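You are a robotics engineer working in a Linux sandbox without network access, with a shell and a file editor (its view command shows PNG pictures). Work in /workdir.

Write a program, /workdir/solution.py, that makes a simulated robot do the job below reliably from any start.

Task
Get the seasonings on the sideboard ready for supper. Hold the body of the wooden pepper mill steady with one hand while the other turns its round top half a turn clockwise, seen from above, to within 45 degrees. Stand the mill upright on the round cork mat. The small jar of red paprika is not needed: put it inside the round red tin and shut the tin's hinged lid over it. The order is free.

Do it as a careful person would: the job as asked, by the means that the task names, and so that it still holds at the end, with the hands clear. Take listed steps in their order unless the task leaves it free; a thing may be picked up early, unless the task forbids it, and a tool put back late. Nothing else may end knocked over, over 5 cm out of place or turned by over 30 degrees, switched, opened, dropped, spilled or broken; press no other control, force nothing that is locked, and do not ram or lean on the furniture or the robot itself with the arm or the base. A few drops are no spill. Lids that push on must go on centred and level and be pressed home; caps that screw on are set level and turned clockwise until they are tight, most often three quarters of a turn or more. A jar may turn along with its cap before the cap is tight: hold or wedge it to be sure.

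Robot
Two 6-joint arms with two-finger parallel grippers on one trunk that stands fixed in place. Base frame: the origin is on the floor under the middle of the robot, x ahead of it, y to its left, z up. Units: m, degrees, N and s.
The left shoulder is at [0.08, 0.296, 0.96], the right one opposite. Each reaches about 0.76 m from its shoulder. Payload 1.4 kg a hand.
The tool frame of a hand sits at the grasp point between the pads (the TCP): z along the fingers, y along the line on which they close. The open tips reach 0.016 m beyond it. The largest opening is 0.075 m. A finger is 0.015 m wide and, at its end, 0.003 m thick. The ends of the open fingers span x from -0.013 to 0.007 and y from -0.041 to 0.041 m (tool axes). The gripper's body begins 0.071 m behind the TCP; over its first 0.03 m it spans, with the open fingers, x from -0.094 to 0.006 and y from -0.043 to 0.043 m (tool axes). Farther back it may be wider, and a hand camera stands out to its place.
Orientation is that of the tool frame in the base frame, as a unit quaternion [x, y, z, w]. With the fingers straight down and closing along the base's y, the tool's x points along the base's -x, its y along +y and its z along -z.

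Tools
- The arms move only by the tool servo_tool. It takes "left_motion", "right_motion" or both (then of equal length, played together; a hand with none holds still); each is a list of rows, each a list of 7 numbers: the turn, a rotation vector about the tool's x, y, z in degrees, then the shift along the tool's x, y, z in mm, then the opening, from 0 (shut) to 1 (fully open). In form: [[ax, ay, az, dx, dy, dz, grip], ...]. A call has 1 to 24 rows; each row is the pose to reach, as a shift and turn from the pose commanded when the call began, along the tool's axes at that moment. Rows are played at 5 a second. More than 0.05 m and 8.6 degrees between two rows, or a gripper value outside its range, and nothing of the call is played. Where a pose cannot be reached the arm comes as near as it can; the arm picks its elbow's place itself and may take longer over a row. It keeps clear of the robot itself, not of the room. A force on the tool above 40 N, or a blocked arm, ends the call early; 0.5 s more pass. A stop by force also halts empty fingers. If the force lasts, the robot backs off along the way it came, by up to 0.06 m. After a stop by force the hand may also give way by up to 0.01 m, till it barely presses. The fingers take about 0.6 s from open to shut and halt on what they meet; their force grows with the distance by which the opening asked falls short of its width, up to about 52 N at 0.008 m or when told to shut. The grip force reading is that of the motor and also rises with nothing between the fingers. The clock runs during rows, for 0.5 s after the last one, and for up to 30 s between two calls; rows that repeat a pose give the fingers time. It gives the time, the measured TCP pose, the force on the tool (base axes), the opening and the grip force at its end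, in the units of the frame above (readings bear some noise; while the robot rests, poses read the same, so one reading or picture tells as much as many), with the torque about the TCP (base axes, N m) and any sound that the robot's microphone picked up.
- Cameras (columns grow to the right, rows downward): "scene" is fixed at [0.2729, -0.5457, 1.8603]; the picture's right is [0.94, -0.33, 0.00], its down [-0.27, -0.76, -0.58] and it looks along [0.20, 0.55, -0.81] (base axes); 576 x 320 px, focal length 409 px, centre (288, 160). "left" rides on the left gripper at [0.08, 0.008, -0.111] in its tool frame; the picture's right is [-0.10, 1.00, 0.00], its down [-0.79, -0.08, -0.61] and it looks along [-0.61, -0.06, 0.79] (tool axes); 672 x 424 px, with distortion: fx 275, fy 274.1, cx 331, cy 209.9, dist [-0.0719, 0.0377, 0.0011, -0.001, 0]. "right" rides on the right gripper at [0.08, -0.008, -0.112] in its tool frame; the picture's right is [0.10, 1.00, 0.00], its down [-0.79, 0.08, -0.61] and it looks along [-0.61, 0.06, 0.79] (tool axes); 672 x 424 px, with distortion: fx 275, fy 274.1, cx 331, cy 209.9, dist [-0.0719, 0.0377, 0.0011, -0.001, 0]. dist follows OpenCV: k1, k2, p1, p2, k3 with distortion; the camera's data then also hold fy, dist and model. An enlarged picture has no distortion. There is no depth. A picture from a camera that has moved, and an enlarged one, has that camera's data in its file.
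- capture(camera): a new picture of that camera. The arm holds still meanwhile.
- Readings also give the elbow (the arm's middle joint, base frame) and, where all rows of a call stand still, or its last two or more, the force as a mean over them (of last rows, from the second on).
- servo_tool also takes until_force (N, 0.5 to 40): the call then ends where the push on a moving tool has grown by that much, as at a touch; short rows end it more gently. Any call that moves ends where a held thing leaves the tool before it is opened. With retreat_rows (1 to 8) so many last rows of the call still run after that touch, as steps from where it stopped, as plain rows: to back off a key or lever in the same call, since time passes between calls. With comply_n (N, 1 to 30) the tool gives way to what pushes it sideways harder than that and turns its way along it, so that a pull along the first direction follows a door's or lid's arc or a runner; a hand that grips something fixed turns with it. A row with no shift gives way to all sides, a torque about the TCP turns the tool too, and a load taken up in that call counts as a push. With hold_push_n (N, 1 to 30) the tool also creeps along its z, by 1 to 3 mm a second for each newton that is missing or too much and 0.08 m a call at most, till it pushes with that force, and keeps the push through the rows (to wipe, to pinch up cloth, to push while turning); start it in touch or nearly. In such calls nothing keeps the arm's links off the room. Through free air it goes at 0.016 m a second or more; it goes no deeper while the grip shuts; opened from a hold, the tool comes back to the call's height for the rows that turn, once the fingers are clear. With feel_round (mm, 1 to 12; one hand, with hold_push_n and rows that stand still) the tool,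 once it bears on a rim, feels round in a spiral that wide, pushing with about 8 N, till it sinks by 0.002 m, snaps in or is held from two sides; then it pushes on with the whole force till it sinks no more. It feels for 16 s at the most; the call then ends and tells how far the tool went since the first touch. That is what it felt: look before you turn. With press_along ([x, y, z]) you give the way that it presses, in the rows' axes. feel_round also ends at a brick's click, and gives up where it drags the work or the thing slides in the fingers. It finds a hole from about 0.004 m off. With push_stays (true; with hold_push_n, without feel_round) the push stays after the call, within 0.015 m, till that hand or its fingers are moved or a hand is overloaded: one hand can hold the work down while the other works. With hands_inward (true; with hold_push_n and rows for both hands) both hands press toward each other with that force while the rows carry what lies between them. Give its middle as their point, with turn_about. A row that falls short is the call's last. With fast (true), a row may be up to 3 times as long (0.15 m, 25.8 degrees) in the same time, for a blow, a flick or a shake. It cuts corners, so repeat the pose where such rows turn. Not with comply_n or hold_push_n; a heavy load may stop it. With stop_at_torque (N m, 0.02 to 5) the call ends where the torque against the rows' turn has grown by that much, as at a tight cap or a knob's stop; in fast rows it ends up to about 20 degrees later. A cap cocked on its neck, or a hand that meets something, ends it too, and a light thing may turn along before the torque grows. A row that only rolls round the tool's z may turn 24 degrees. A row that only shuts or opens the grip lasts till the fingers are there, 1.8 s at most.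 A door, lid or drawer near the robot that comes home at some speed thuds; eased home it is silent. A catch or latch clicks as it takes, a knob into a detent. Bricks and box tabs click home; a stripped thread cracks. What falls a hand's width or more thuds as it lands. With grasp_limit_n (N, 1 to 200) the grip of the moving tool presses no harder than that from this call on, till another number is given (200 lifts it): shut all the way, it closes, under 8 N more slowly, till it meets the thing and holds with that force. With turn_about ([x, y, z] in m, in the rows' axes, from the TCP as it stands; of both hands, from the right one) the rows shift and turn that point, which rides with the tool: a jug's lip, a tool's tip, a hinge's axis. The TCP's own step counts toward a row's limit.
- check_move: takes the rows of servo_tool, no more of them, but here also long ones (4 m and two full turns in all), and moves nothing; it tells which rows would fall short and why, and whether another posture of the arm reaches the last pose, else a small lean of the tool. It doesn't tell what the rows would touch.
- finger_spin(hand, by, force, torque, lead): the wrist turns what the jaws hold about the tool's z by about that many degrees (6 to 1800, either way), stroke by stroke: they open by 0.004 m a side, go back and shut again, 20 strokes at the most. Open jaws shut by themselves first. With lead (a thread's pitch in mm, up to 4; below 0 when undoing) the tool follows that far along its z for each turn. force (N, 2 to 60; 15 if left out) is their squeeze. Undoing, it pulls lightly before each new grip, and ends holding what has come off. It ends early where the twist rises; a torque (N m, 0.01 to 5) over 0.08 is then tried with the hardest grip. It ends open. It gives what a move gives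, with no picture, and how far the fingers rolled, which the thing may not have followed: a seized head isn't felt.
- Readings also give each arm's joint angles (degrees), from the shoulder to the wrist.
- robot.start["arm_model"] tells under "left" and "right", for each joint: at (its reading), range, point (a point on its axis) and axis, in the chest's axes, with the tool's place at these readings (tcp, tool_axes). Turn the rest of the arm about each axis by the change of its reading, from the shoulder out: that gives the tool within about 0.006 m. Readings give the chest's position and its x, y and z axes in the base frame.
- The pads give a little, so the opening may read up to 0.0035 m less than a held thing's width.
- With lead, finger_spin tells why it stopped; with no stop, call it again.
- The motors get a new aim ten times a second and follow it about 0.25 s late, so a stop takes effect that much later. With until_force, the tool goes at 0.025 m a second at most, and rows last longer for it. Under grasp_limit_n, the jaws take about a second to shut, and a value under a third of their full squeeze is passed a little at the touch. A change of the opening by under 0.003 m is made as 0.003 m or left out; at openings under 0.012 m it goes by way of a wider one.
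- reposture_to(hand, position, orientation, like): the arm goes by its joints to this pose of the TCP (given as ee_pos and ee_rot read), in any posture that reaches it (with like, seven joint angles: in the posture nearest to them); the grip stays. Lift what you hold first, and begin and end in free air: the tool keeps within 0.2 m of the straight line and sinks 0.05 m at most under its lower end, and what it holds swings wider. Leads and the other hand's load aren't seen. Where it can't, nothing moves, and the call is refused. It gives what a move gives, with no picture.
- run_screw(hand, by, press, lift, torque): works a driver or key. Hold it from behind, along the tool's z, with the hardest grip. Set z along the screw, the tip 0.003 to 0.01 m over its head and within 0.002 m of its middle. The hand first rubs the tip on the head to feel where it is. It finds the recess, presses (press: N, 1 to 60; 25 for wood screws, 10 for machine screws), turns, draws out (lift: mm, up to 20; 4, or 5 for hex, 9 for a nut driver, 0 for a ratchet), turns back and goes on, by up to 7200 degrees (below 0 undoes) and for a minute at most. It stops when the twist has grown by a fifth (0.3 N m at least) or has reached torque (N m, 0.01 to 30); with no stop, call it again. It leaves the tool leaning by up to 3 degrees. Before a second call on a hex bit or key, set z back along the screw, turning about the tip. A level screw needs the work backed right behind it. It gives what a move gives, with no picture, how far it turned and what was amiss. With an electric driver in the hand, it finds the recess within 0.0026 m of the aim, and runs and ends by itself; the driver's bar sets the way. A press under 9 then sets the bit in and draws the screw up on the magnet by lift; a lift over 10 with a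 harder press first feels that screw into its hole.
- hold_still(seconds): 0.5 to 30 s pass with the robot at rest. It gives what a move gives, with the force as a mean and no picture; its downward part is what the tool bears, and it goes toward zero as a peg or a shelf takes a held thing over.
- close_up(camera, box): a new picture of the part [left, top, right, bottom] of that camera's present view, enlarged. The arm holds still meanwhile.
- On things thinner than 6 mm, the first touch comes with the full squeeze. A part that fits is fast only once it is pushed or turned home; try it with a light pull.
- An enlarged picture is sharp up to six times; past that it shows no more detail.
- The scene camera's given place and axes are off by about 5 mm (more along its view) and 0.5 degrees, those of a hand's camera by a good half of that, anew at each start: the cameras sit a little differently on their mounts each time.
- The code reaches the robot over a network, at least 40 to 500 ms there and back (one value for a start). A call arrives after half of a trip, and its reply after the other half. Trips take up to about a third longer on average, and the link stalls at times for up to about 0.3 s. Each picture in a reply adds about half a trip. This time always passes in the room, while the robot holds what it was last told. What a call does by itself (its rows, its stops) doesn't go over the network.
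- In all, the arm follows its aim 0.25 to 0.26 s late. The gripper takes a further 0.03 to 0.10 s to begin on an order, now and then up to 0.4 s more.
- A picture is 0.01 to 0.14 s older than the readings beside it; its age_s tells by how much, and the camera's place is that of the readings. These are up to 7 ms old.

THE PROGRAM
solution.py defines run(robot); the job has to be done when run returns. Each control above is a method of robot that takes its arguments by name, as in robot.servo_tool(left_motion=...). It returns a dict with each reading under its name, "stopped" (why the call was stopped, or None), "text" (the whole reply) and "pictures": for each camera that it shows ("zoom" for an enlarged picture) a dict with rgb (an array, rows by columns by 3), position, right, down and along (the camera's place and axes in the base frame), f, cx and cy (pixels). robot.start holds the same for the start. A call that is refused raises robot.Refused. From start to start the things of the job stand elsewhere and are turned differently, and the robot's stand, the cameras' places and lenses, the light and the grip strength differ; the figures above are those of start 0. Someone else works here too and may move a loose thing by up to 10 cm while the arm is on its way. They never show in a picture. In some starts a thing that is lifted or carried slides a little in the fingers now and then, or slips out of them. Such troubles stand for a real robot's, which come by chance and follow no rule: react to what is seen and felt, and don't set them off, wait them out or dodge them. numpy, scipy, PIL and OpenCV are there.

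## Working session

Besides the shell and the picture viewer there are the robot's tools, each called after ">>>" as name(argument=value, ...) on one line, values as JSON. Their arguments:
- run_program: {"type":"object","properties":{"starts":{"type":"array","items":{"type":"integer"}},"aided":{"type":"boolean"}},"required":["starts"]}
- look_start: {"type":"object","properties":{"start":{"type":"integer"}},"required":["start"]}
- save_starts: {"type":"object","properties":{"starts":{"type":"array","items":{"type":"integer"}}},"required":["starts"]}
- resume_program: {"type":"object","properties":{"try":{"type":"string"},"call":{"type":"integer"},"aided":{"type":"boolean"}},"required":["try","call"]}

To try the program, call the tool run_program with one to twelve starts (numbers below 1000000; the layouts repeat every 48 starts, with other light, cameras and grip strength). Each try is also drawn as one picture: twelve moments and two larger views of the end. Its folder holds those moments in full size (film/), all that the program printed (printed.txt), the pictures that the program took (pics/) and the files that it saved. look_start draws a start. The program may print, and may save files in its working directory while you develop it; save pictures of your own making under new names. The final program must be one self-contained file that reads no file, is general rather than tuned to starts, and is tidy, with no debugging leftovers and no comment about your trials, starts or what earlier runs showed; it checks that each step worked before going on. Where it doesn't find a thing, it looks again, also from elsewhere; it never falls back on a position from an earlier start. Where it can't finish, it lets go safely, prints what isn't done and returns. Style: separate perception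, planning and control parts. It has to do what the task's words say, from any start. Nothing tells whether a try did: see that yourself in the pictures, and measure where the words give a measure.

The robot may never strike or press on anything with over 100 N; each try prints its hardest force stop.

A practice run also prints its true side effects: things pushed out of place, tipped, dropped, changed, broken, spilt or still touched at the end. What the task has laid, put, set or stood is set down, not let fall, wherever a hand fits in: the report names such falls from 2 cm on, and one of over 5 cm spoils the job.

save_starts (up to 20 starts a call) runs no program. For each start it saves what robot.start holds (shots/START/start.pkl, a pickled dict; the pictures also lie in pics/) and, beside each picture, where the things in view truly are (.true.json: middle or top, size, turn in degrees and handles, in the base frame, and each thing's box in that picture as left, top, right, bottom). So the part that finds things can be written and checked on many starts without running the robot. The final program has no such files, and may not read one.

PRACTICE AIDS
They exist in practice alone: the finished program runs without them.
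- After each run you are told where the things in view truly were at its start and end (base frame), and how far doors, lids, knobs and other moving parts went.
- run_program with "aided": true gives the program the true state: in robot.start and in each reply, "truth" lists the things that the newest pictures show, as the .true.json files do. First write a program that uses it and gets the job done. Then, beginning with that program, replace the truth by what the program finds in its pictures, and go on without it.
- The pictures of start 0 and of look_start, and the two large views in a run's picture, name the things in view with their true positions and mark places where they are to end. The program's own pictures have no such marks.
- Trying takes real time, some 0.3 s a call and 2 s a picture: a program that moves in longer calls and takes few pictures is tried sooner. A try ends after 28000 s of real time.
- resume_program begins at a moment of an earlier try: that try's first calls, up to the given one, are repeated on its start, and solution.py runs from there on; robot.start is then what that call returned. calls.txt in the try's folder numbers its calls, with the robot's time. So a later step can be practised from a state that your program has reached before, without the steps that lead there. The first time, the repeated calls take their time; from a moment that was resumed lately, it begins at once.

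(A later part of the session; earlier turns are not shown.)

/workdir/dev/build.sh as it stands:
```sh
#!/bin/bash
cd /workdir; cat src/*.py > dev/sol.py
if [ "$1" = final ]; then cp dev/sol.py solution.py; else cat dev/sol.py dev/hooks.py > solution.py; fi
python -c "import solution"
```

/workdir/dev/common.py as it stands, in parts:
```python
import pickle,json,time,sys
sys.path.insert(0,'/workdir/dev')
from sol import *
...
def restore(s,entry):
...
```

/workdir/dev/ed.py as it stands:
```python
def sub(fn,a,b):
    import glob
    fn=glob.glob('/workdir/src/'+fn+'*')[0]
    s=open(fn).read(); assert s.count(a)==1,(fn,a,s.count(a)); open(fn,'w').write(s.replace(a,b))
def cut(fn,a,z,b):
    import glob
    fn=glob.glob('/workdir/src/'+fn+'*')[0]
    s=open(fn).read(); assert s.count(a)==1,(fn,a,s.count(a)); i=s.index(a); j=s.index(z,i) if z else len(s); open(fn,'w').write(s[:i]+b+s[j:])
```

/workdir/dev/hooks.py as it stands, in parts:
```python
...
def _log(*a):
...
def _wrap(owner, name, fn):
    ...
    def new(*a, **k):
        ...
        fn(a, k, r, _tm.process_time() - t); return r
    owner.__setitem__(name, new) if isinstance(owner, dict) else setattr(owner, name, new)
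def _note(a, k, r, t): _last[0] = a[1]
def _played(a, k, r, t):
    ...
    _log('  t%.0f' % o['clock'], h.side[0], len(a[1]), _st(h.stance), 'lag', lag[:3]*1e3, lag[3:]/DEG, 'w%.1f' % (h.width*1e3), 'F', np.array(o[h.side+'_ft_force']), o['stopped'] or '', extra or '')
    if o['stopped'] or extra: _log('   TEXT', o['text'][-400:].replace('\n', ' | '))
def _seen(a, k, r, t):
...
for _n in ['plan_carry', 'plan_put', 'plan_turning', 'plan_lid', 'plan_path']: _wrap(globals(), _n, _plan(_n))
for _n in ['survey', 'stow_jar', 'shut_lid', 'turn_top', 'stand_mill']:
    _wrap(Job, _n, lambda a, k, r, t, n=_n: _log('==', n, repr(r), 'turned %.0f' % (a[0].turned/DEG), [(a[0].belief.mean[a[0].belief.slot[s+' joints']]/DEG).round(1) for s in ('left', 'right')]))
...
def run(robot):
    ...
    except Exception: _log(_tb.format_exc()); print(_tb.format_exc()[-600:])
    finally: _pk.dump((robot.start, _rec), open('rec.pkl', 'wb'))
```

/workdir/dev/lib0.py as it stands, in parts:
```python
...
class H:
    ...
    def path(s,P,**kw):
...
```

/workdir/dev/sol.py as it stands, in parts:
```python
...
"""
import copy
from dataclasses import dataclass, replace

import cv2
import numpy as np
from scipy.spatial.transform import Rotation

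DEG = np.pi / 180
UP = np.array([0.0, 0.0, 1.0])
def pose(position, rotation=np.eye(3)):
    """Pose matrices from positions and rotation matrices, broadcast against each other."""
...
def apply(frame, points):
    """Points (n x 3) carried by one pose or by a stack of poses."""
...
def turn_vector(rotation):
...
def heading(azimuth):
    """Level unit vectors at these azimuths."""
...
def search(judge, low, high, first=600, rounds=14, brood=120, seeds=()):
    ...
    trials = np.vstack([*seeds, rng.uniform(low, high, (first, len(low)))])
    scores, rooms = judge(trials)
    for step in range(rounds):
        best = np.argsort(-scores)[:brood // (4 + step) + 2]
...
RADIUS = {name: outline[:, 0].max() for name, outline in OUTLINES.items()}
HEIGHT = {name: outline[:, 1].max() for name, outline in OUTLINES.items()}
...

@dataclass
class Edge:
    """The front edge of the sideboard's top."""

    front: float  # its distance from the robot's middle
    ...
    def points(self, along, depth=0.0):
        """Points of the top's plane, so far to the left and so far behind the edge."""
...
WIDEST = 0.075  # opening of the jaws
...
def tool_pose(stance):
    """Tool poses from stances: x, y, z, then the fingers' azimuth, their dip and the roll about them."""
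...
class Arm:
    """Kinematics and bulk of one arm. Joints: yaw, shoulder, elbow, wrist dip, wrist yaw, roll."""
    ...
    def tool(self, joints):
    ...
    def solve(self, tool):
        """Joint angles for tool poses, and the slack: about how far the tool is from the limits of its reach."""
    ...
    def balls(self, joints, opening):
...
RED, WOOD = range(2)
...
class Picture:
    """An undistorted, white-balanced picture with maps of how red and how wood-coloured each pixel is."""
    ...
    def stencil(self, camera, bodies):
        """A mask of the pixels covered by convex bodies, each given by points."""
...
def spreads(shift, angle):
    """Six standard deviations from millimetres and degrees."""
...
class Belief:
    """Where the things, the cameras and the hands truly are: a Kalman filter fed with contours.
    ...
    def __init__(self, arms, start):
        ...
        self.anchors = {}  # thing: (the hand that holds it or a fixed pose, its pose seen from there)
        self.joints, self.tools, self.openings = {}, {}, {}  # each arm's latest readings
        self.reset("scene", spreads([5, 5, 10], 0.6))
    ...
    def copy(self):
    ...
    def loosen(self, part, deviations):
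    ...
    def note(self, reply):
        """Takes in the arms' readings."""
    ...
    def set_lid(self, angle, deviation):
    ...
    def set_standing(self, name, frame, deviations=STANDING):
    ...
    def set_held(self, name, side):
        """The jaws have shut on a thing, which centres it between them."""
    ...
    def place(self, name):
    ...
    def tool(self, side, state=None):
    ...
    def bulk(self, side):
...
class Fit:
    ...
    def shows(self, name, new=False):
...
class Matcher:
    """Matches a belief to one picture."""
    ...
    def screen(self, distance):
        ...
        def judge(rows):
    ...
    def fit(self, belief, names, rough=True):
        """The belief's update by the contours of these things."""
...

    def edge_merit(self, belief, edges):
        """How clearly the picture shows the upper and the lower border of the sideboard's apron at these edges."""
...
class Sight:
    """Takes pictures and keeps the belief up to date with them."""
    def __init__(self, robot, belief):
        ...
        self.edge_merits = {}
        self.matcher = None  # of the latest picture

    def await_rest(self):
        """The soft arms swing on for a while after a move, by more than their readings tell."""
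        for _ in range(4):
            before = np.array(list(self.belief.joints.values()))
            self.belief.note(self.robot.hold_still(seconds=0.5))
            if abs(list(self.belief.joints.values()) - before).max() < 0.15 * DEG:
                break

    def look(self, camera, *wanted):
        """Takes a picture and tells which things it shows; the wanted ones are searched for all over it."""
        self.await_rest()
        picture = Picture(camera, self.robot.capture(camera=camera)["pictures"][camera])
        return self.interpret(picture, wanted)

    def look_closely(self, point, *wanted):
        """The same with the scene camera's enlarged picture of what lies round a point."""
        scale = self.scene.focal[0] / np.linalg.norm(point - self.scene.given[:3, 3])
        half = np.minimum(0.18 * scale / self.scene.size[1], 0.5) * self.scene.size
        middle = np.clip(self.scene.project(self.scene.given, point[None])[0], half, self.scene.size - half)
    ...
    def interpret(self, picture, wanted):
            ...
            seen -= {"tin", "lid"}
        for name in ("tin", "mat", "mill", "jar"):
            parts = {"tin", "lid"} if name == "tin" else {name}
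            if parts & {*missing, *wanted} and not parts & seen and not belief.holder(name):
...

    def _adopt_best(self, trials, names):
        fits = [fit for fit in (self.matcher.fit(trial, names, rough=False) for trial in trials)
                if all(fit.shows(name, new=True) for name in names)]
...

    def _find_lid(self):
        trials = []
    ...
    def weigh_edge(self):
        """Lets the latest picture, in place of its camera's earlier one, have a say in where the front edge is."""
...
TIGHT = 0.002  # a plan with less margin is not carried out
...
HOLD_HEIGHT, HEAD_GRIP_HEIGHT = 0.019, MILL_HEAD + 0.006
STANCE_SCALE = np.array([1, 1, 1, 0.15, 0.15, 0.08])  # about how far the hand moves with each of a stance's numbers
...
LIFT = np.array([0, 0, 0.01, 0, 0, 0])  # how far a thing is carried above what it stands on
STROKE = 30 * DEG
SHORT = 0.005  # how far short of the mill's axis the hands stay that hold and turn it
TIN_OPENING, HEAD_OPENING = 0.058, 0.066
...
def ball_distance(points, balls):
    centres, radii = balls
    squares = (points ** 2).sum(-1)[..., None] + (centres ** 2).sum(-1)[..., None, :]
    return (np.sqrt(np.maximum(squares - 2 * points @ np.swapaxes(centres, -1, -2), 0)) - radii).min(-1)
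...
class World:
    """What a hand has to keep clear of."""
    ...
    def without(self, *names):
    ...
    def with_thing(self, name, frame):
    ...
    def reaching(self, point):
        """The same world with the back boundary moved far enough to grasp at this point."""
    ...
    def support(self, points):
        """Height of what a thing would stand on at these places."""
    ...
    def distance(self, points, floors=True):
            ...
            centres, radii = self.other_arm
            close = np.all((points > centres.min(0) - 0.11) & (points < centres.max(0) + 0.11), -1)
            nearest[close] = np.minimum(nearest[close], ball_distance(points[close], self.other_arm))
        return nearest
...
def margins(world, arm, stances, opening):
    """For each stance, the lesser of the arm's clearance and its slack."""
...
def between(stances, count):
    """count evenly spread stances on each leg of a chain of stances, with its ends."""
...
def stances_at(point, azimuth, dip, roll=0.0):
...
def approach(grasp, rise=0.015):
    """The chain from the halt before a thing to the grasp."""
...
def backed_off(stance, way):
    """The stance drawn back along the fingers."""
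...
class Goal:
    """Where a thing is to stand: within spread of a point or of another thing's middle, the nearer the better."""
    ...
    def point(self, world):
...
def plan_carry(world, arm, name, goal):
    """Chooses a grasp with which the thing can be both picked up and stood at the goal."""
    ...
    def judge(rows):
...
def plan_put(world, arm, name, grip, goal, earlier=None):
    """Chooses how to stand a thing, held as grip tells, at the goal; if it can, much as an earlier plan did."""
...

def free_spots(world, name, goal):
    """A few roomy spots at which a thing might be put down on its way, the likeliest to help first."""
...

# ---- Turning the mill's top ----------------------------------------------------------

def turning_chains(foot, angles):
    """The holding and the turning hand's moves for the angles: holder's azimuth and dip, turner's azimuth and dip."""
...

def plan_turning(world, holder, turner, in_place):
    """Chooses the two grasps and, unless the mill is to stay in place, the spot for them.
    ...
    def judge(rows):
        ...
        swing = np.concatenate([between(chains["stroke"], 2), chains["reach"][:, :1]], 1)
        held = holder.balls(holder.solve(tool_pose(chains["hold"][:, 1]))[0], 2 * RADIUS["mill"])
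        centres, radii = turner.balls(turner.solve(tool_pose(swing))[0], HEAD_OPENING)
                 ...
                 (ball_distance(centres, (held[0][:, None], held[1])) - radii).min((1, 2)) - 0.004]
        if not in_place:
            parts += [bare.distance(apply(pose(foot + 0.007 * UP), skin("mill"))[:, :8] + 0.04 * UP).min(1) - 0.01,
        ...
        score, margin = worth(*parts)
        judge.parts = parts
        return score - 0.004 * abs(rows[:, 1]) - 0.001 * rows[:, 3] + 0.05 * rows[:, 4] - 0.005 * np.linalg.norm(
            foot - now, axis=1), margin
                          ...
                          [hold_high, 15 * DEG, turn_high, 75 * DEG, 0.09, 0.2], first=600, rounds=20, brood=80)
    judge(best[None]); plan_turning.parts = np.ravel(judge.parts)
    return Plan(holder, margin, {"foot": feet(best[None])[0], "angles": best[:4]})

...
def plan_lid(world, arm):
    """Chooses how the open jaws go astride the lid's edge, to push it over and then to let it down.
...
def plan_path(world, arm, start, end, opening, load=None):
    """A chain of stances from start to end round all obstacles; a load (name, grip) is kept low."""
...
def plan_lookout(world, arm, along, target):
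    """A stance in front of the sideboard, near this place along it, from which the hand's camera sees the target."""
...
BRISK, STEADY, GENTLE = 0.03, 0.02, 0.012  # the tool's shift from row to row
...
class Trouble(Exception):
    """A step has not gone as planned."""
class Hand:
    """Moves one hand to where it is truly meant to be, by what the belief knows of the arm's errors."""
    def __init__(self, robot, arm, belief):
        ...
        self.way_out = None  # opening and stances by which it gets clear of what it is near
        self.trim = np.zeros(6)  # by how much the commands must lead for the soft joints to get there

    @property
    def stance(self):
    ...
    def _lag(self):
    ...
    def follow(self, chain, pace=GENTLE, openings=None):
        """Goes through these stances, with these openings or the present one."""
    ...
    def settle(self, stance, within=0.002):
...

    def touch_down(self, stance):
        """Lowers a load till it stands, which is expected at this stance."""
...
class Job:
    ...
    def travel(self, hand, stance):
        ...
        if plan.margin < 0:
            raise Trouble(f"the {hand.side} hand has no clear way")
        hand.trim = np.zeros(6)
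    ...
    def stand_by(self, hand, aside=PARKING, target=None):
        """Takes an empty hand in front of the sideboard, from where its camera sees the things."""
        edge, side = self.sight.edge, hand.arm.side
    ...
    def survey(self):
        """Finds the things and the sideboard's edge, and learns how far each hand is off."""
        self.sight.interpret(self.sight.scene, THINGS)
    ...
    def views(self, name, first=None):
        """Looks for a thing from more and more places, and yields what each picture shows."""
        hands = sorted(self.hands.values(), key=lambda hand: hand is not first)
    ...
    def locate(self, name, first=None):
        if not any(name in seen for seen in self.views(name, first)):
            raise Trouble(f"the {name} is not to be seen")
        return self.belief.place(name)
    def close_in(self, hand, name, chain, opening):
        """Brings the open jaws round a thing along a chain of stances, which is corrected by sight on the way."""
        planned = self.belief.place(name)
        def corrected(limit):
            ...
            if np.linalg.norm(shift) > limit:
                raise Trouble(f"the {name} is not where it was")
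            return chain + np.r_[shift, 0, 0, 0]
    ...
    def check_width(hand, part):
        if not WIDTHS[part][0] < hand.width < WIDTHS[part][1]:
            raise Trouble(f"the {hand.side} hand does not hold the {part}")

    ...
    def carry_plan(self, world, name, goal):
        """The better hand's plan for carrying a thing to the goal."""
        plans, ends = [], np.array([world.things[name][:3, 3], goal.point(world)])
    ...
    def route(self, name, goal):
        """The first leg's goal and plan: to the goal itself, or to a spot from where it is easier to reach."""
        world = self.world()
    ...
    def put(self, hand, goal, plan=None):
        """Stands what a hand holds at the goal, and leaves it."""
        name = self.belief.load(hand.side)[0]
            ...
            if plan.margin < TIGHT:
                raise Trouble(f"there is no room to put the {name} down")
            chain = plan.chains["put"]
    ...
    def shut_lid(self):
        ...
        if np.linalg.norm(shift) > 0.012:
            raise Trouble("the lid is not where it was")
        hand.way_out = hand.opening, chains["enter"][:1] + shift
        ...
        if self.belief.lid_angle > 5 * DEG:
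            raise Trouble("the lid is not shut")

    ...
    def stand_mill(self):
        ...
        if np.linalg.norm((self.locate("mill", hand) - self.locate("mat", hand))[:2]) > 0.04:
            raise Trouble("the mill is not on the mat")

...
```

```bash
cd /workdir; python - <<'E'
import sys; sys.path.insert(0,'dev')
from ed import *
sub('00','from scipy.spatial.transform','from scipy.spatial.distance import cdist\nfrom scipy.spatial.transform')
sub('00','import copy\n','import copy\nfrom collections import Counter\n')
sub('00','    scores, rooms = judge(trials)\n','    scores, rooms = np.hstack([judge(part) for part in np.array_split(trials, len(trials) // brood + 1)])\n')
cut('20','    squares = (points ** 2)','\n\n@dataclass\nclass World','''    return np.concatenate([(cdist(part, centres) - radii).min(1) for part in np.array_split(points, len(points) // 999 + 1)])
''')
cut('20','        held = holder.balls(','        if not in_place:','''        held, sizes = holder.balls(holder.solve(tool_pose(chains["hold"][:, 1]))[0], 2 * RADIUS["mill"])
        centres, radii = turner.balls(turner.solve(tool_pose(swing))[0], HEAD_OPENING)
        apart = [(ball_distance(moving.reshape(-1, 3), (still, sizes)).reshape(-1, len(radii)) - radii).min()
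                 for moving, still in zip(centres, held)]
        parts = [margins(bare, holder, between(chains["hold"], 2), WIDEST).min(1) + 0.004,
                 margins(bare, turner, swing, HEAD_OPENING).min(1), np.array(apart) - 0.004]
''')
sub('20','        judge.parts = parts\n','')
sub('20','    judge(best[None]); plan_turning.parts = np.ravel(judge.parts)\n','')
sub('20','''            close = np.all((points > centres.min(0) - 0.11) & (points < centres.max(0) + 0.11), -1)
''','''            close = np.all((points > centres.min(0) - 0.1) & (points < centres.max(0) + 0.1), -1)
''')
# ---- perception
cut('10','    def await_rest','    def look(self','''    def await_rest(self):
        """The soft arms swing on for a while after a long move, by more than their readings tell."""
        for allowed in (10 * DEG, 0.15 * DEG, 0.15 * DEG, 0.15 * DEG):
            before, self.joints = self.joints, np.array(list(self.belief.joints.values()))
            if abs(self.joints - before).max() < allowed:
                break
            self.belief.note(self.robot.hold_still(seconds=0.5))

''')
sub('10','''        self.matcher = None  # of the latest picture
''','''        self.matcher, self.joints = None, np.array(list(belief.joints.values()))  # at the latest picture
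''')
sub('10','''        scale = self.scene.focal[0] / np.linalg.norm(point - self.scene.given[:3, 3])
''','''        self.await_rest()
        scale = self.scene.focal[0] / np.linalg.norm(point - self.scene.given[:3, 3])
''')
sub('10','''        for name in ("tin", "mat", "mill", "jar"):
''','''        for name in missing:
            if belief.holder(name) == picture.camera:
                seen |= self._find_held(name)
        for name in ("tin", "mat", "mill", "jar"):
''')
sub('10','''    def _find_lid(self):''','''    def _find_held(self, name):
        trial = self.belief.copy()
        trial.loosen(name, 3 * Belief.HELD)
        return self._adopt_best([trial], {name}, rough=True)

    def _find_lid(self):''')
sub('10','''    def _adopt_best(self, trials, names):
        fits = [fit for fit in (self.matcher.fit(trial, names, rough=False) for trial in trials)''','''    def _adopt_best(self, trials, names, rough=False):
        fits = [fit for fit in (self.matcher.fit(trial, names, rough) for trial in trials)''')
sub('10','''    def edge_merit(self''','''    def wood_in_tin(self, belief):
        """The wood-coloured area, in square metres, that shows through the tin's mouth."""
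        picture, camera, frames = self.picture, belief.camera(self.picture), belief.frames()
        mouth = apply(frames["tin"], (RADIUS["tin"] - 0.008) * heading(np.arange(24) * np.pi / 12) + HEIGHT["tin"] * UP)
        distance = np.linalg.norm(mouth.mean(0) - camera[:3, 3])
        if camera[2, 3] < mouth[0, 2] + 0.02:
            return 0.0
        shown = picture.stencil(camera, [mouth]) > self.screen(distance)
        wood = cv2.erode(picture.colours[..., WOOD], np.ones((2, 2), np.uint8))
        return wood[shown].sum() * (distance / picture.focal[0]) ** 2

    def edge_merit(self''')
E
cat > src/40_task.py <<'E'
# ======================================================================================
# The job
# ======================================================================================

THINGS = ("tin", "mat", "mill", "jar")
GOOD = 0.008  # a margin with which no other way is looked for
LOOKOUT, PARKING = 0.13, 0.33  # how far aside of the middle a hand looks over the sideboard, and waits
WIDTHS = {"mill": (0.034, 0.060), "head": (0.036, 0.056), "jar": (0.032, 0.047)}  # of jaws shut on these
ATTEMPTS = 5  # at each step


class Job:
    def __init__(self, robot):
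        arms = {side: Arm(side, robot.start) for side in ("left", "right")}
        self.belief = Belief(arms, robot.start)
        self.sight = Sight(robot, self.belief)
        self.hands = {side: Hand(robot, arm, self.belief) for side, arm in arms.items()}
        self.mishaps = (Trouble, robot.Refused)
        self.failures = Counter()  # step: how often it has failed
        self.least = GOOD  # the margin that the present attempt at a step asks of its first move
        self.stowed = False  # whether the jar has been seen in the tin
        self.turned = 0.0  # how far the mill's top has been turned

    # ---- Getting about and looking ---------------------------------------------------

    def other(self, hand):
        return self.hands["left" if hand.side == "right" else "right"]

    def world(self):
        return World(self.sight.edge, self.belief.frames(), self.belief.lid_angle)

    def travel(self, hand, stance):
        centres, radii = zip(*self.belief.bulk(self.other(hand).side))
        world = replace(self.world(), other_arm=(np.concatenate(centres), np.concatenate(radii)))
        load = self.belief.load(hand.side)
        world = world.reaching(hand.stance[:3]).reaching(stance[:3]).without(*(load or ())[:1])
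        plan = plan_path(world, hand.arm, hand.stance, stance, hand.width, load)
        if plan.margin < 0:
            raise Trouble(f"the {hand.side} hand has no clear way")
        hand.trim = hand.sag * (load is not None)
        hand.follow(plan.chains["path"][1:], BRISK if load is None else STEADY)

    def stand_by(self, hand, aside=PARKING, target=None):
        """Takes an empty hand in front of the sideboard, from where its camera sees the things."""
        edge, side = self.sight.edge, hand.arm.side
        target = edge.points(side * max(aside - 0.23, 0), 0.1) if target is None else target
        stance = plan_lookout(self.world(), hand.arm, side * aside, target)
        if np.linalg.norm((stance - hand.stance) * STANCE_SCALE) > 0.025:
            self.travel(hand, stance)

    def unknown(self):
        return [name for name in THINGS if name not in self.belief.anchors]

    def survey(self):
        """Finds the things and the sideboard's edge, and learns how far each hand is off."""
        self.sight.interpret(self.sight.scene, THINGS)
        self.sight.weigh_edge()
        for hand in self.hands.values():
            hand.follow(hand.stance - [0.06, 0, 0, 0, 0, 0], STEADY)
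        for hand in self.hands.values():
            for aside in (LOOKOUT, PARKING):
                self.stand_by(hand, aside)
                self.sight.look(hand.side, *self.unknown())
                self.sight.weigh_edge()

    def views(self, name, first=None):
        """Looks for a thing from more and more places, and yields what each picture shows."""
        hands = sorted(self.hands.values(), key=lambda hand: hand is not first)
        for hand in hands:
            yield self.sight.look(hand.side, name)
        if name in self.belief.frames():
            yield self.sight.look_closely(self.belief.place(name), name)
        yield self.sight.look("scene", name)
        for hand in hands[::-1]:
            if hand.way_out is None and self.belief.load(hand.side) is None:
                for aside in (LOOKOUT, -0.02, 0.45, PARKING):
                    try:
                        self.stand_by(hand, aside, self.belief.place(name) if name in self.belief.frames() else None)
                    except Trouble:
                        continue
                    yield self.sight.look(hand.side, name)
                yield self.sight.look("scene", name)

    def locate(self, name, first=None):
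        if not any(name in seen for seen in self.views(name, first)):
            raise Trouble(f"the {name} is not to be seen")
        return self.belief.place(name)

    def close_in(self, hand, name, chain, opening):
        """Brings the open jaws round a thing along a chain of stances, which is corrected by sight on the way."""
        planned = self.belief.place(name)

        def corrected(limit):
            shift = self.locate(name, hand) - planned
            if np.linalg.norm(shift) > limit:
                raise Trouble(f"the {name} is not where it was")
            return chain + np.r_[shift, 0, 0, 0]

        if abs(hand.opening - opening) > 0.002:
            hand.grip(opening)
        self.travel(hand, chain[0])
        hand.way_out = opening, chain[:1]
        near = corrected(0.012)
        hand.follow(near[0] + (near[1] - near[0]) * 0.4)
        near = corrected(0.012)
        hand.follow(near[1])
        hand.settle(near[1])
        return near

    def clasp(self, hand, part):
        hand.grip(0.0)
        self.check_width(hand, part)

    @staticmethod
    def holds(hand, part):
        return WIDTHS[part][0] < hand.width < WIDTHS[part][1]

    def check_width(self, hand, part):
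        if not self.holds(hand, part):
            raise Trouble(f"the {hand.side} hand does not hold the {part}")

    # ---- Carrying --------------------------------------------------------------------

    def carry_plan(self, world, name, goal):
        """The better hand's plan for carrying a thing to the goal."""
        plans, ends = [], np.array([world.things[name][:3, 3], goal.point(world)])
        for arm in sorted(self.belief.arms.values(), key=lambda arm: np.linalg.norm(ends - arm.base, axis=1).max()):
            if not plans or plans[0].margin < 1.5 * GOOD and np.linalg.norm(ends - arm.base, axis=1).max() < 0.76:
                plans.append(plan_carry(world, arm, name, goal))
        return max(plans, key=lambda plan: plan.margin)

    def route(self, name, goal):
        """The first leg's goal and plan: to the goal itself, or to a spot from where it is easier to reach."""
        world = self.world()
        best = goal, self.carry_plan(world, name, goal)
        margin = best[1].margin
        for spot in free_spots(world, name, goal.point(world)) if margin < GOOD else []:
            second = self.carry_plan(world.with_thing(name, pose(spot)), name, goal)
            if second.margin > margin + 0.003:
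                first = self.carry_plan(world, name, Goal(spot))
                if first.margin > margin + 0.003:
                    best, margin = (Goal(spot), first), min(first.margin, second.margin)
            if margin > 1.3 * GOOD:
                break
        if margin < self.least:
            raise Trouble(f"there is too little room to carry the {name}")
        self.least = TIGHT
        return best

    def carry(self, name, goal):
        """Takes a thing to the goal, and returns the hand that has put it there."""
        for each in (goal.thing, name):
            if each == name or each in self.unknown():
                self.locate(each)
        for _ in range(3):
            leg, plan = self.route(name, goal)
            hand = self.hands[plan.arm.name]
            self.stand_by(self.other(hand))
            self.close_in(hand, name, plan.chains["pick"], WIDEST)
            self.clasp(hand, name)
            self.belief.set_held(name, hand.side)
            hand.way_out = None
            hand.lift()
            self.put(hand, leg, plan)
            if leg is goal:
                return hand
            self.locate(name, hand)
        raise Trouble(f"there is no way for the {name}")

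    def put(self, hand, goal, plan=None):
        """Stands what a hand holds at the goal, and leaves it."""
        name = self.belief.load(hand.side)[0]
        for _ in range(5):
            self.check_width(hand, name)
            seen = self.sight.look(hand.side)
            if goal.thing and goal.thing not in seen:
                self.locate(goal.thing, self.other(hand))
            plan = plan_put(self.world(), hand.arm, *self.belief.load(hand.side), goal, plan)
            if plan.margin < TIGHT:
                raise Trouble(f"there is no room to put the {name} down")
            chain = plan.chains["put"]
            if np.linalg.norm((chain[0] - hand.stance) * STANCE_SCALE) < 0.02:
                break
            self.travel(hand, chain[0])
        hand.way_out = (TIN_OPENING, chain[-2::-1]) if goal.in_tin else (WIDEST, approach(chain[-1])[:1])
        hand.trim = np.zeros(6)
        hand.follow(chain)
        self.check_width(hand, name)
        hand.touch_down(chain[-1])
        self.set_free(name)
        hand.back_out()

    def set_free(self, name):
        """Takes a thing that is no longer held to stand right below where it was."""
        foot = self.belief.place(name)
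        foot[2] = self.world().support(foot)
        self.belief.set_standing(name, pose(foot), spreads([5, 5, 0.3], 0))
        if name == "jar" and np.linalg.norm((foot - self.belief.place("tin"))[:2]) < RADIUS["tin"]:
            del self.belief.anchors[name]

    def let_go(self, hand):
        """Empties a hand after a mishap, and takes it out of the way."""
        load = self.belief.load(hand.side)
        if load and self.holds(hand, load[0]):
            if hand.way_out is not None:
                hand.follow(hand.way_out[1][-1:] if load[0] == "mill" else hand.way_out[1])
                hand.way_out = None
            here = self.belief.place(load[0])
            self.put(hand, Goal(free_spots(self.world(), load[0], here, near=True)[0], 0.01))
        elif load:
            self.set_free(load[0])
            hand.way_out = hand.way_out or (WIDEST, approach(hand.stance)[:1])
        hand.back_out()
        self.stand_by(hand)

    # ---- The four steps --------------------------------------------------------------

    def jar_shows_in_tin(self, hand):
        for camera in (hand.side, None):
            self.sight.look(camera) if camera else self.sight.look_closely(self.belief.place("tin"))
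            if self.sight.matcher.wood_in_tin(self.belief) > 0.0002:
                return True
        return False

    def stow_jar(self):
        if "jar" in self.unknown() and "tin" not in self.unknown():
            self.stowed = self.jar_shows_in_tin(self.hands["right"])
        if not self.stowed:
            self.stowed = self.jar_shows_in_tin(self.carry("jar", Goal("tin", 0.03, 0.05)))
        if not self.stowed:
            raise Trouble("the jar does not show in the tin")

    def shut_lid(self):
        self.locate("lid", self.hands["right"])
        plans = []
        for arm in sorted(self.belief.arms.values(), key=lambda arm: np.linalg.norm(self.belief.place("lid") - arm.base)):
            if not plans or plans[0].margin < GOOD:
                plans.append(plan_lid(self.world(), arm))
        plan = max(plans, key=lambda each: each.margin)
        if plan.margin < self.least:
            raise Trouble("there is too little room to shut the lid")
        hand, chains, planned = self.hands[plan.arm.name], plan.chains, self.belief.place("lid")
        self.stand_by(self.other(hand))
        hand.grip(chains["openings"][0])
        self.travel(hand, chains["enter"][0])
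        shift = np.r_[self.locate("lid", hand) - planned, 0, 0, 0]
        if np.linalg.norm(shift) > 0.012:
            raise Trouble("the lid is not where it was")
        hand.way_out = hand.opening, chains["enter"][:1] + shift
        hand.follow(chains["enter"] + shift)
        hand.settle(chains["enter"][1] + shift, 0.004)
        hand.way_out = None
        hand.follow(chains["swing"][1:] + shift, openings=chains["openings"][1:])
        hand.follow(chains["leave"][1:] + shift)
        self.belief.set_lid(0.0, 3 * DEG)
        self.stand_by(hand)
        self.locate("lid", self.other(hand))
        if not self.lid_is_shut():
            raise Trouble("the lid is not shut")

    def turning_plan(self, in_place):
        world, arms = self.world(), list(self.belief.arms.values())
        plans = [plan_turning(world, holder, turner, in_place) for holder, turner in (arms, arms[::-1])]
        return max(plans, key=lambda plan: plan.margin - 0.02 * np.linalg.norm(plan.chains["foot"] - self.belief.place("mill")))

    def turn_top(self):
        self.locate("mill")
        plan = self.turning_plan(in_place=True)
        if plan.margin < GOOD:
            plan = self.turning_plan(in_place=False)
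            if plan.margin >= self.least:
                self.locate("mill", self.carry("mill", Goal(plan.chains["foot"])))
                plan = self.turning_plan(in_place=True)
        if plan.margin < self.least:
            raise Trouble("there is too little room for both hands at the mill")
        holder = self.hands[plan.arm.name]
        turner = self.other(holder)
        self.stand_by(turner)
        self.close_in(holder, "mill", turning_chains(self.belief.place("mill"), plan.chains["angles"])["hold"], WIDEST)
        self.clasp(holder, "mill")
        self.belief.loosen("mill", spreads([3, 3, 0], 0))
        reach = turning_chains(self.belief.place("mill"), plan.chains["angles"])["reach"]
        begin = self.close_in(turner, "mill", reach, HEAD_OPENING)[1]
        while not self.top_is_turned():
            self.stroke(holder, turner, begin)
        turner.back_out()
        self.stand_by(turner)
        holder.back_out()

    def stroke(self, holder, turner, begin):
        """Turns the mill's top on by one stroke, and takes the open jaws back for the next."""
        self.clasp(turner, "head")
        before = [self.belief.tool(hand.side)[:3, :3] for hand in (holder, turner)]
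        try:
            turner.follow(swung(begin, -min(STROKE, np.pi - self.turned)))
        finally:
            turns = [turn_vector(self.belief.tool(hand.side)[:3, :3] @ axes.T)[2] for hand, axes in zip((holder, turner), before)]
            self.turned += turns[0] - turns[1]
        self.check_width(turner, "head")
        self.check_width(holder, "mill")
        if turns[0] - turns[1] < 3 * DEG:
            raise Trouble("the mill's top does not turn")
        turner.grip(HEAD_OPENING)
        turner.follow(begin)
        turner.settle(begin, 0.003)

    def stand_mill(self):
        self.locate("mill", self.carry("mill", Goal("mat", 0.02)))
        if not self.mill_is_on_mat():
            raise Trouble("the mill is not on the mat")

    # ---- The order of the steps ------------------------------------------------------

    def lid_is_shut(self):
        return self.belief.lid_angle < 5 * DEG

    def top_is_turned(self):
        return self.turned > np.pi - 10 * DEG

    def mill_is_on_mat(self):
        return not {"mill", "mat"} & set(self.unknown()) and not self.belief.holder("mill") and np.linalg.norm(
            (self.belief.place("mill") - self.belief.place("mat"))[:2]) < 0.045

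    def open_steps(self):
        """What is not done yet, and whether it may come next."""
        steps = {self.stow_jar: (self.stowed, True), self.shut_lid: (self.lid_is_shut(), self.stowed),
                 self.turn_top: (self.top_is_turned(), True),
                 self.stand_mill: (self.mill_is_on_mat(), self.top_is_turned() or self.failures[self.turn_top] >= ATTEMPTS)}
        return {step: ready for step, (done, ready) in steps.items() if not done}

    def next_step(self):
        steps = [step for step, ready in self.open_steps().items() if ready and self.failures[step] < ATTEMPTS]
        return min(steps, key=lambda step: self.failures[step], default=None)

    def attempt(self, step):
        self.least = TIGHT if self.failures[step] else GOOD
        try:
            step()
        except self.mishaps as mishap:
            print(f"{step.__name__}: {mishap}")
            self.failures[step] += 1
            self.clear_hands()

    def clear_hands(self):
        for hand in sorted(self.hands.values(), key=lambda hand: (hand.way_out is None, -hand.stance[2])):
            for _ in range(3):
                try:
                    self.let_go(hand)
                    break
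                except self.mishaps as mishap:
                    print(f"clearing the {hand.side} hand: {mishap}")

    def review(self):
        """Takes the hands clear and looks everything over."""
        self.clear_hands()
        for side in self.hands:
            self.sight.look(side)


def run(robot):
    job = Job(robot)
    job.survey()
    for _ in range(3):
        while step := job.next_step():
            job.attempt(step)
        job.review()
        if not job.next_step():
            break
    undone = [step.__name__.replace("_", " ") for step in job.open_steps()]
    print("Not done: " + ", ".join(undone) if undone else "Done.")


E
python - <<'E'
import sys; sys.path.insert(0,'/workdir/dev')
from ed import *
sub('30','''        self.trim = np.zeros(6)  # by how much the commands must lead for the soft joints to get there
''','''        self.trim = np.zeros(6)  # by how much the commands must lead for the soft joints to get there
        self.sag = np.zeros(6)  # the part of that which is due to the load last lifted
''')
sub('30','    def touch_down(','''    def lift(self):
        """Raises a load just clear of what it stands on. About half of the lead this takes is the joints' friction."""
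        raised, self.trim = self.stance + LIFT, np.zeros(6)
        self.follow(raised + LIFT)
        self.settle(raised, 0.006)
        self.sag = self._lag() / 2

    def touch_down(''')
cut('20','def free_spots','\n\n# ---- Turning','''def free_spots(world, name, point, near=False):
    """A few spots at which a thing might be put down: near a point, or else roomy ones on its way there."""
    along, depth = np.meshgrid(np.arange(-0.3, 0.31, 0.01), np.arange(0.06, 0.145, 0.02))
    spots = world.edge.points(along.ravel(), depth.ravel())
    room = np.min([world.without(name).distance(spots + height * UP, floors=False) for height in (0.03, 0.14)], 0)
    for other, gap in (("mat", 0.03), ("tin", 0.0)):
        if other in world.things:
            room = np.minimum(room, np.linalg.norm(spots - world.things[other][:3, 3], axis=1) - RADIUS[other] + gap)
    merit = np.minimum(room, 0.16) - 0.2 * abs(along.ravel()) - (0.6 if near else 0.1) * np.linalg.norm(spots - point, axis=1)
    merit -= room < RADIUS[name] + 0.04
    found = []
    for _ in range(4):
        found.append(spots[merit.argmax()])
        merit[np.linalg.norm(spots - found[-1], axis=1) < 0.05] = -np.inf
    return found
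''')
cut('20','def turning_chains','def plan_turning','''def swung(stance, angle):
    """The turning hand's stance after a swing round the mill's axis."""
    out = stance + [0, 0, 0, angle, 0, 0]
    out[..., :3] += SHORT * (heading(stance[..., 3]) - heading(out[..., 3]))
    return out


def turning_chains(foot, angles):
    """The holding and the turning hand's moves for the angles: holder's azimuth and dip, turner's azimuth and dip."""
    hold = stances_at(foot + HOLD_HEIGHT * UP - SHORT * heading(angles[..., 0]), angles[..., 0], angles[..., 1])
    middle = stances_at(foot + HEAD_GRIP_HEIGHT * UP - SHORT * heading(angles[..., 2]), angles[..., 2], angles[..., 3])
    begin, end = swung(middle, STROKE / 2), swung(middle, -STROKE / 2)
    return {"hold": approach(hold, 0.005), "reach": np.stack([backed_off(begin, 0.06), begin], -2),
            "stroke": np.stack([begin, end], -2)}


''')
s=open('/workdir/dev/hooks.py').read()
s=s.replace("for _n in ['survey',","_wrap(Matcher, 'wood_in_tin', lambda a, k, r, t: _log(' wood %.0f' % (r*1e6)))\nfor _n in ['survey', 'clear_hands',")
s=s.replace("    owner.__setitem__(name, new)","    new.__name__ = name\n    owner.__setitem__(name, new)")
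s=s.replace("if o['stopped'] or extra: _log('   TEXT', o['text'][-400:]","if o['stopped']: _log('   TEXT', o['text'][:300]")
s=s.replace("    finally: _pk.dump((robot.start, _rec), open('rec.pkl', 'wb'))","""    finally:
        for e in _rec: e[1]['rgb'] = cv2.imencode('.png', e[1]['rgb'])[1] if e[1] is not robot.start['pictures']['scene'] else e[1]['rgb']
        _pk.dump((robot.start, _rec), open('rec.pkl', 'wb'))""")
open('/workdir/dev/hooks.py','w').write(s)
open('/workdir/dev/common.py','a').write('''def load(r):
    s,rec=pickle.load(open(f'/workdir/runs/{r}/rec.pkl','rb'))
    for e in rec:
        if e[1]['rgb'].ndim<3: e[1]['rgb']=cv2.imdecode(e[1]['rgb'],1)
    return s,rec
''')
E
cd /workdir; dev/build.sh; cd dev; python prof.py; df -h /workdir | tail -1; python - <<'E'
from common import *
for r,ks in (('018_start0',(10,11,12)),('015_start0',(11,13,14))):
    s,rec=load(r)
    for k in ks:
        b=restore(s,rec[k]); print(r,k,rec[k][0],Matcher(Picture(*rec[k][:2]),b,None).wood_in_tin(b)*1e6)
E
```

```text
carry 3.85 sys 0.57 faults 159938 0.016093691178767945
lid 3.43 sys 0.59 faults 209960 0.02
turn 1.29 sys 0.08 faults 27383 0.013803692091326598
turn 1.27 sys 0.10 faults 27003 0.013402176454124937
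path 1.88 sys 0.18 faults 79996 0.02349352468635323
see 4.75 sys 0.04 faults 9797 
see 0.68 sys 0.01 faults 3837 
see 0.69 sys 0.00 faults 3309 
see 0.65 sys 0.01 faults 3308 
see 3.08 sys 0.02 faults 3872 
/dev/vda        252G  2.1G   80G   3% /
018_start0 10 right 1.3500321234086856
018_start0 11 right 1236.8288118742623
018_start0 12 right 0.0
015_start0 11 scene 6.877503113221212
015_start0 13 right 960.7085583975372
015_start0 14 right 0.0
```

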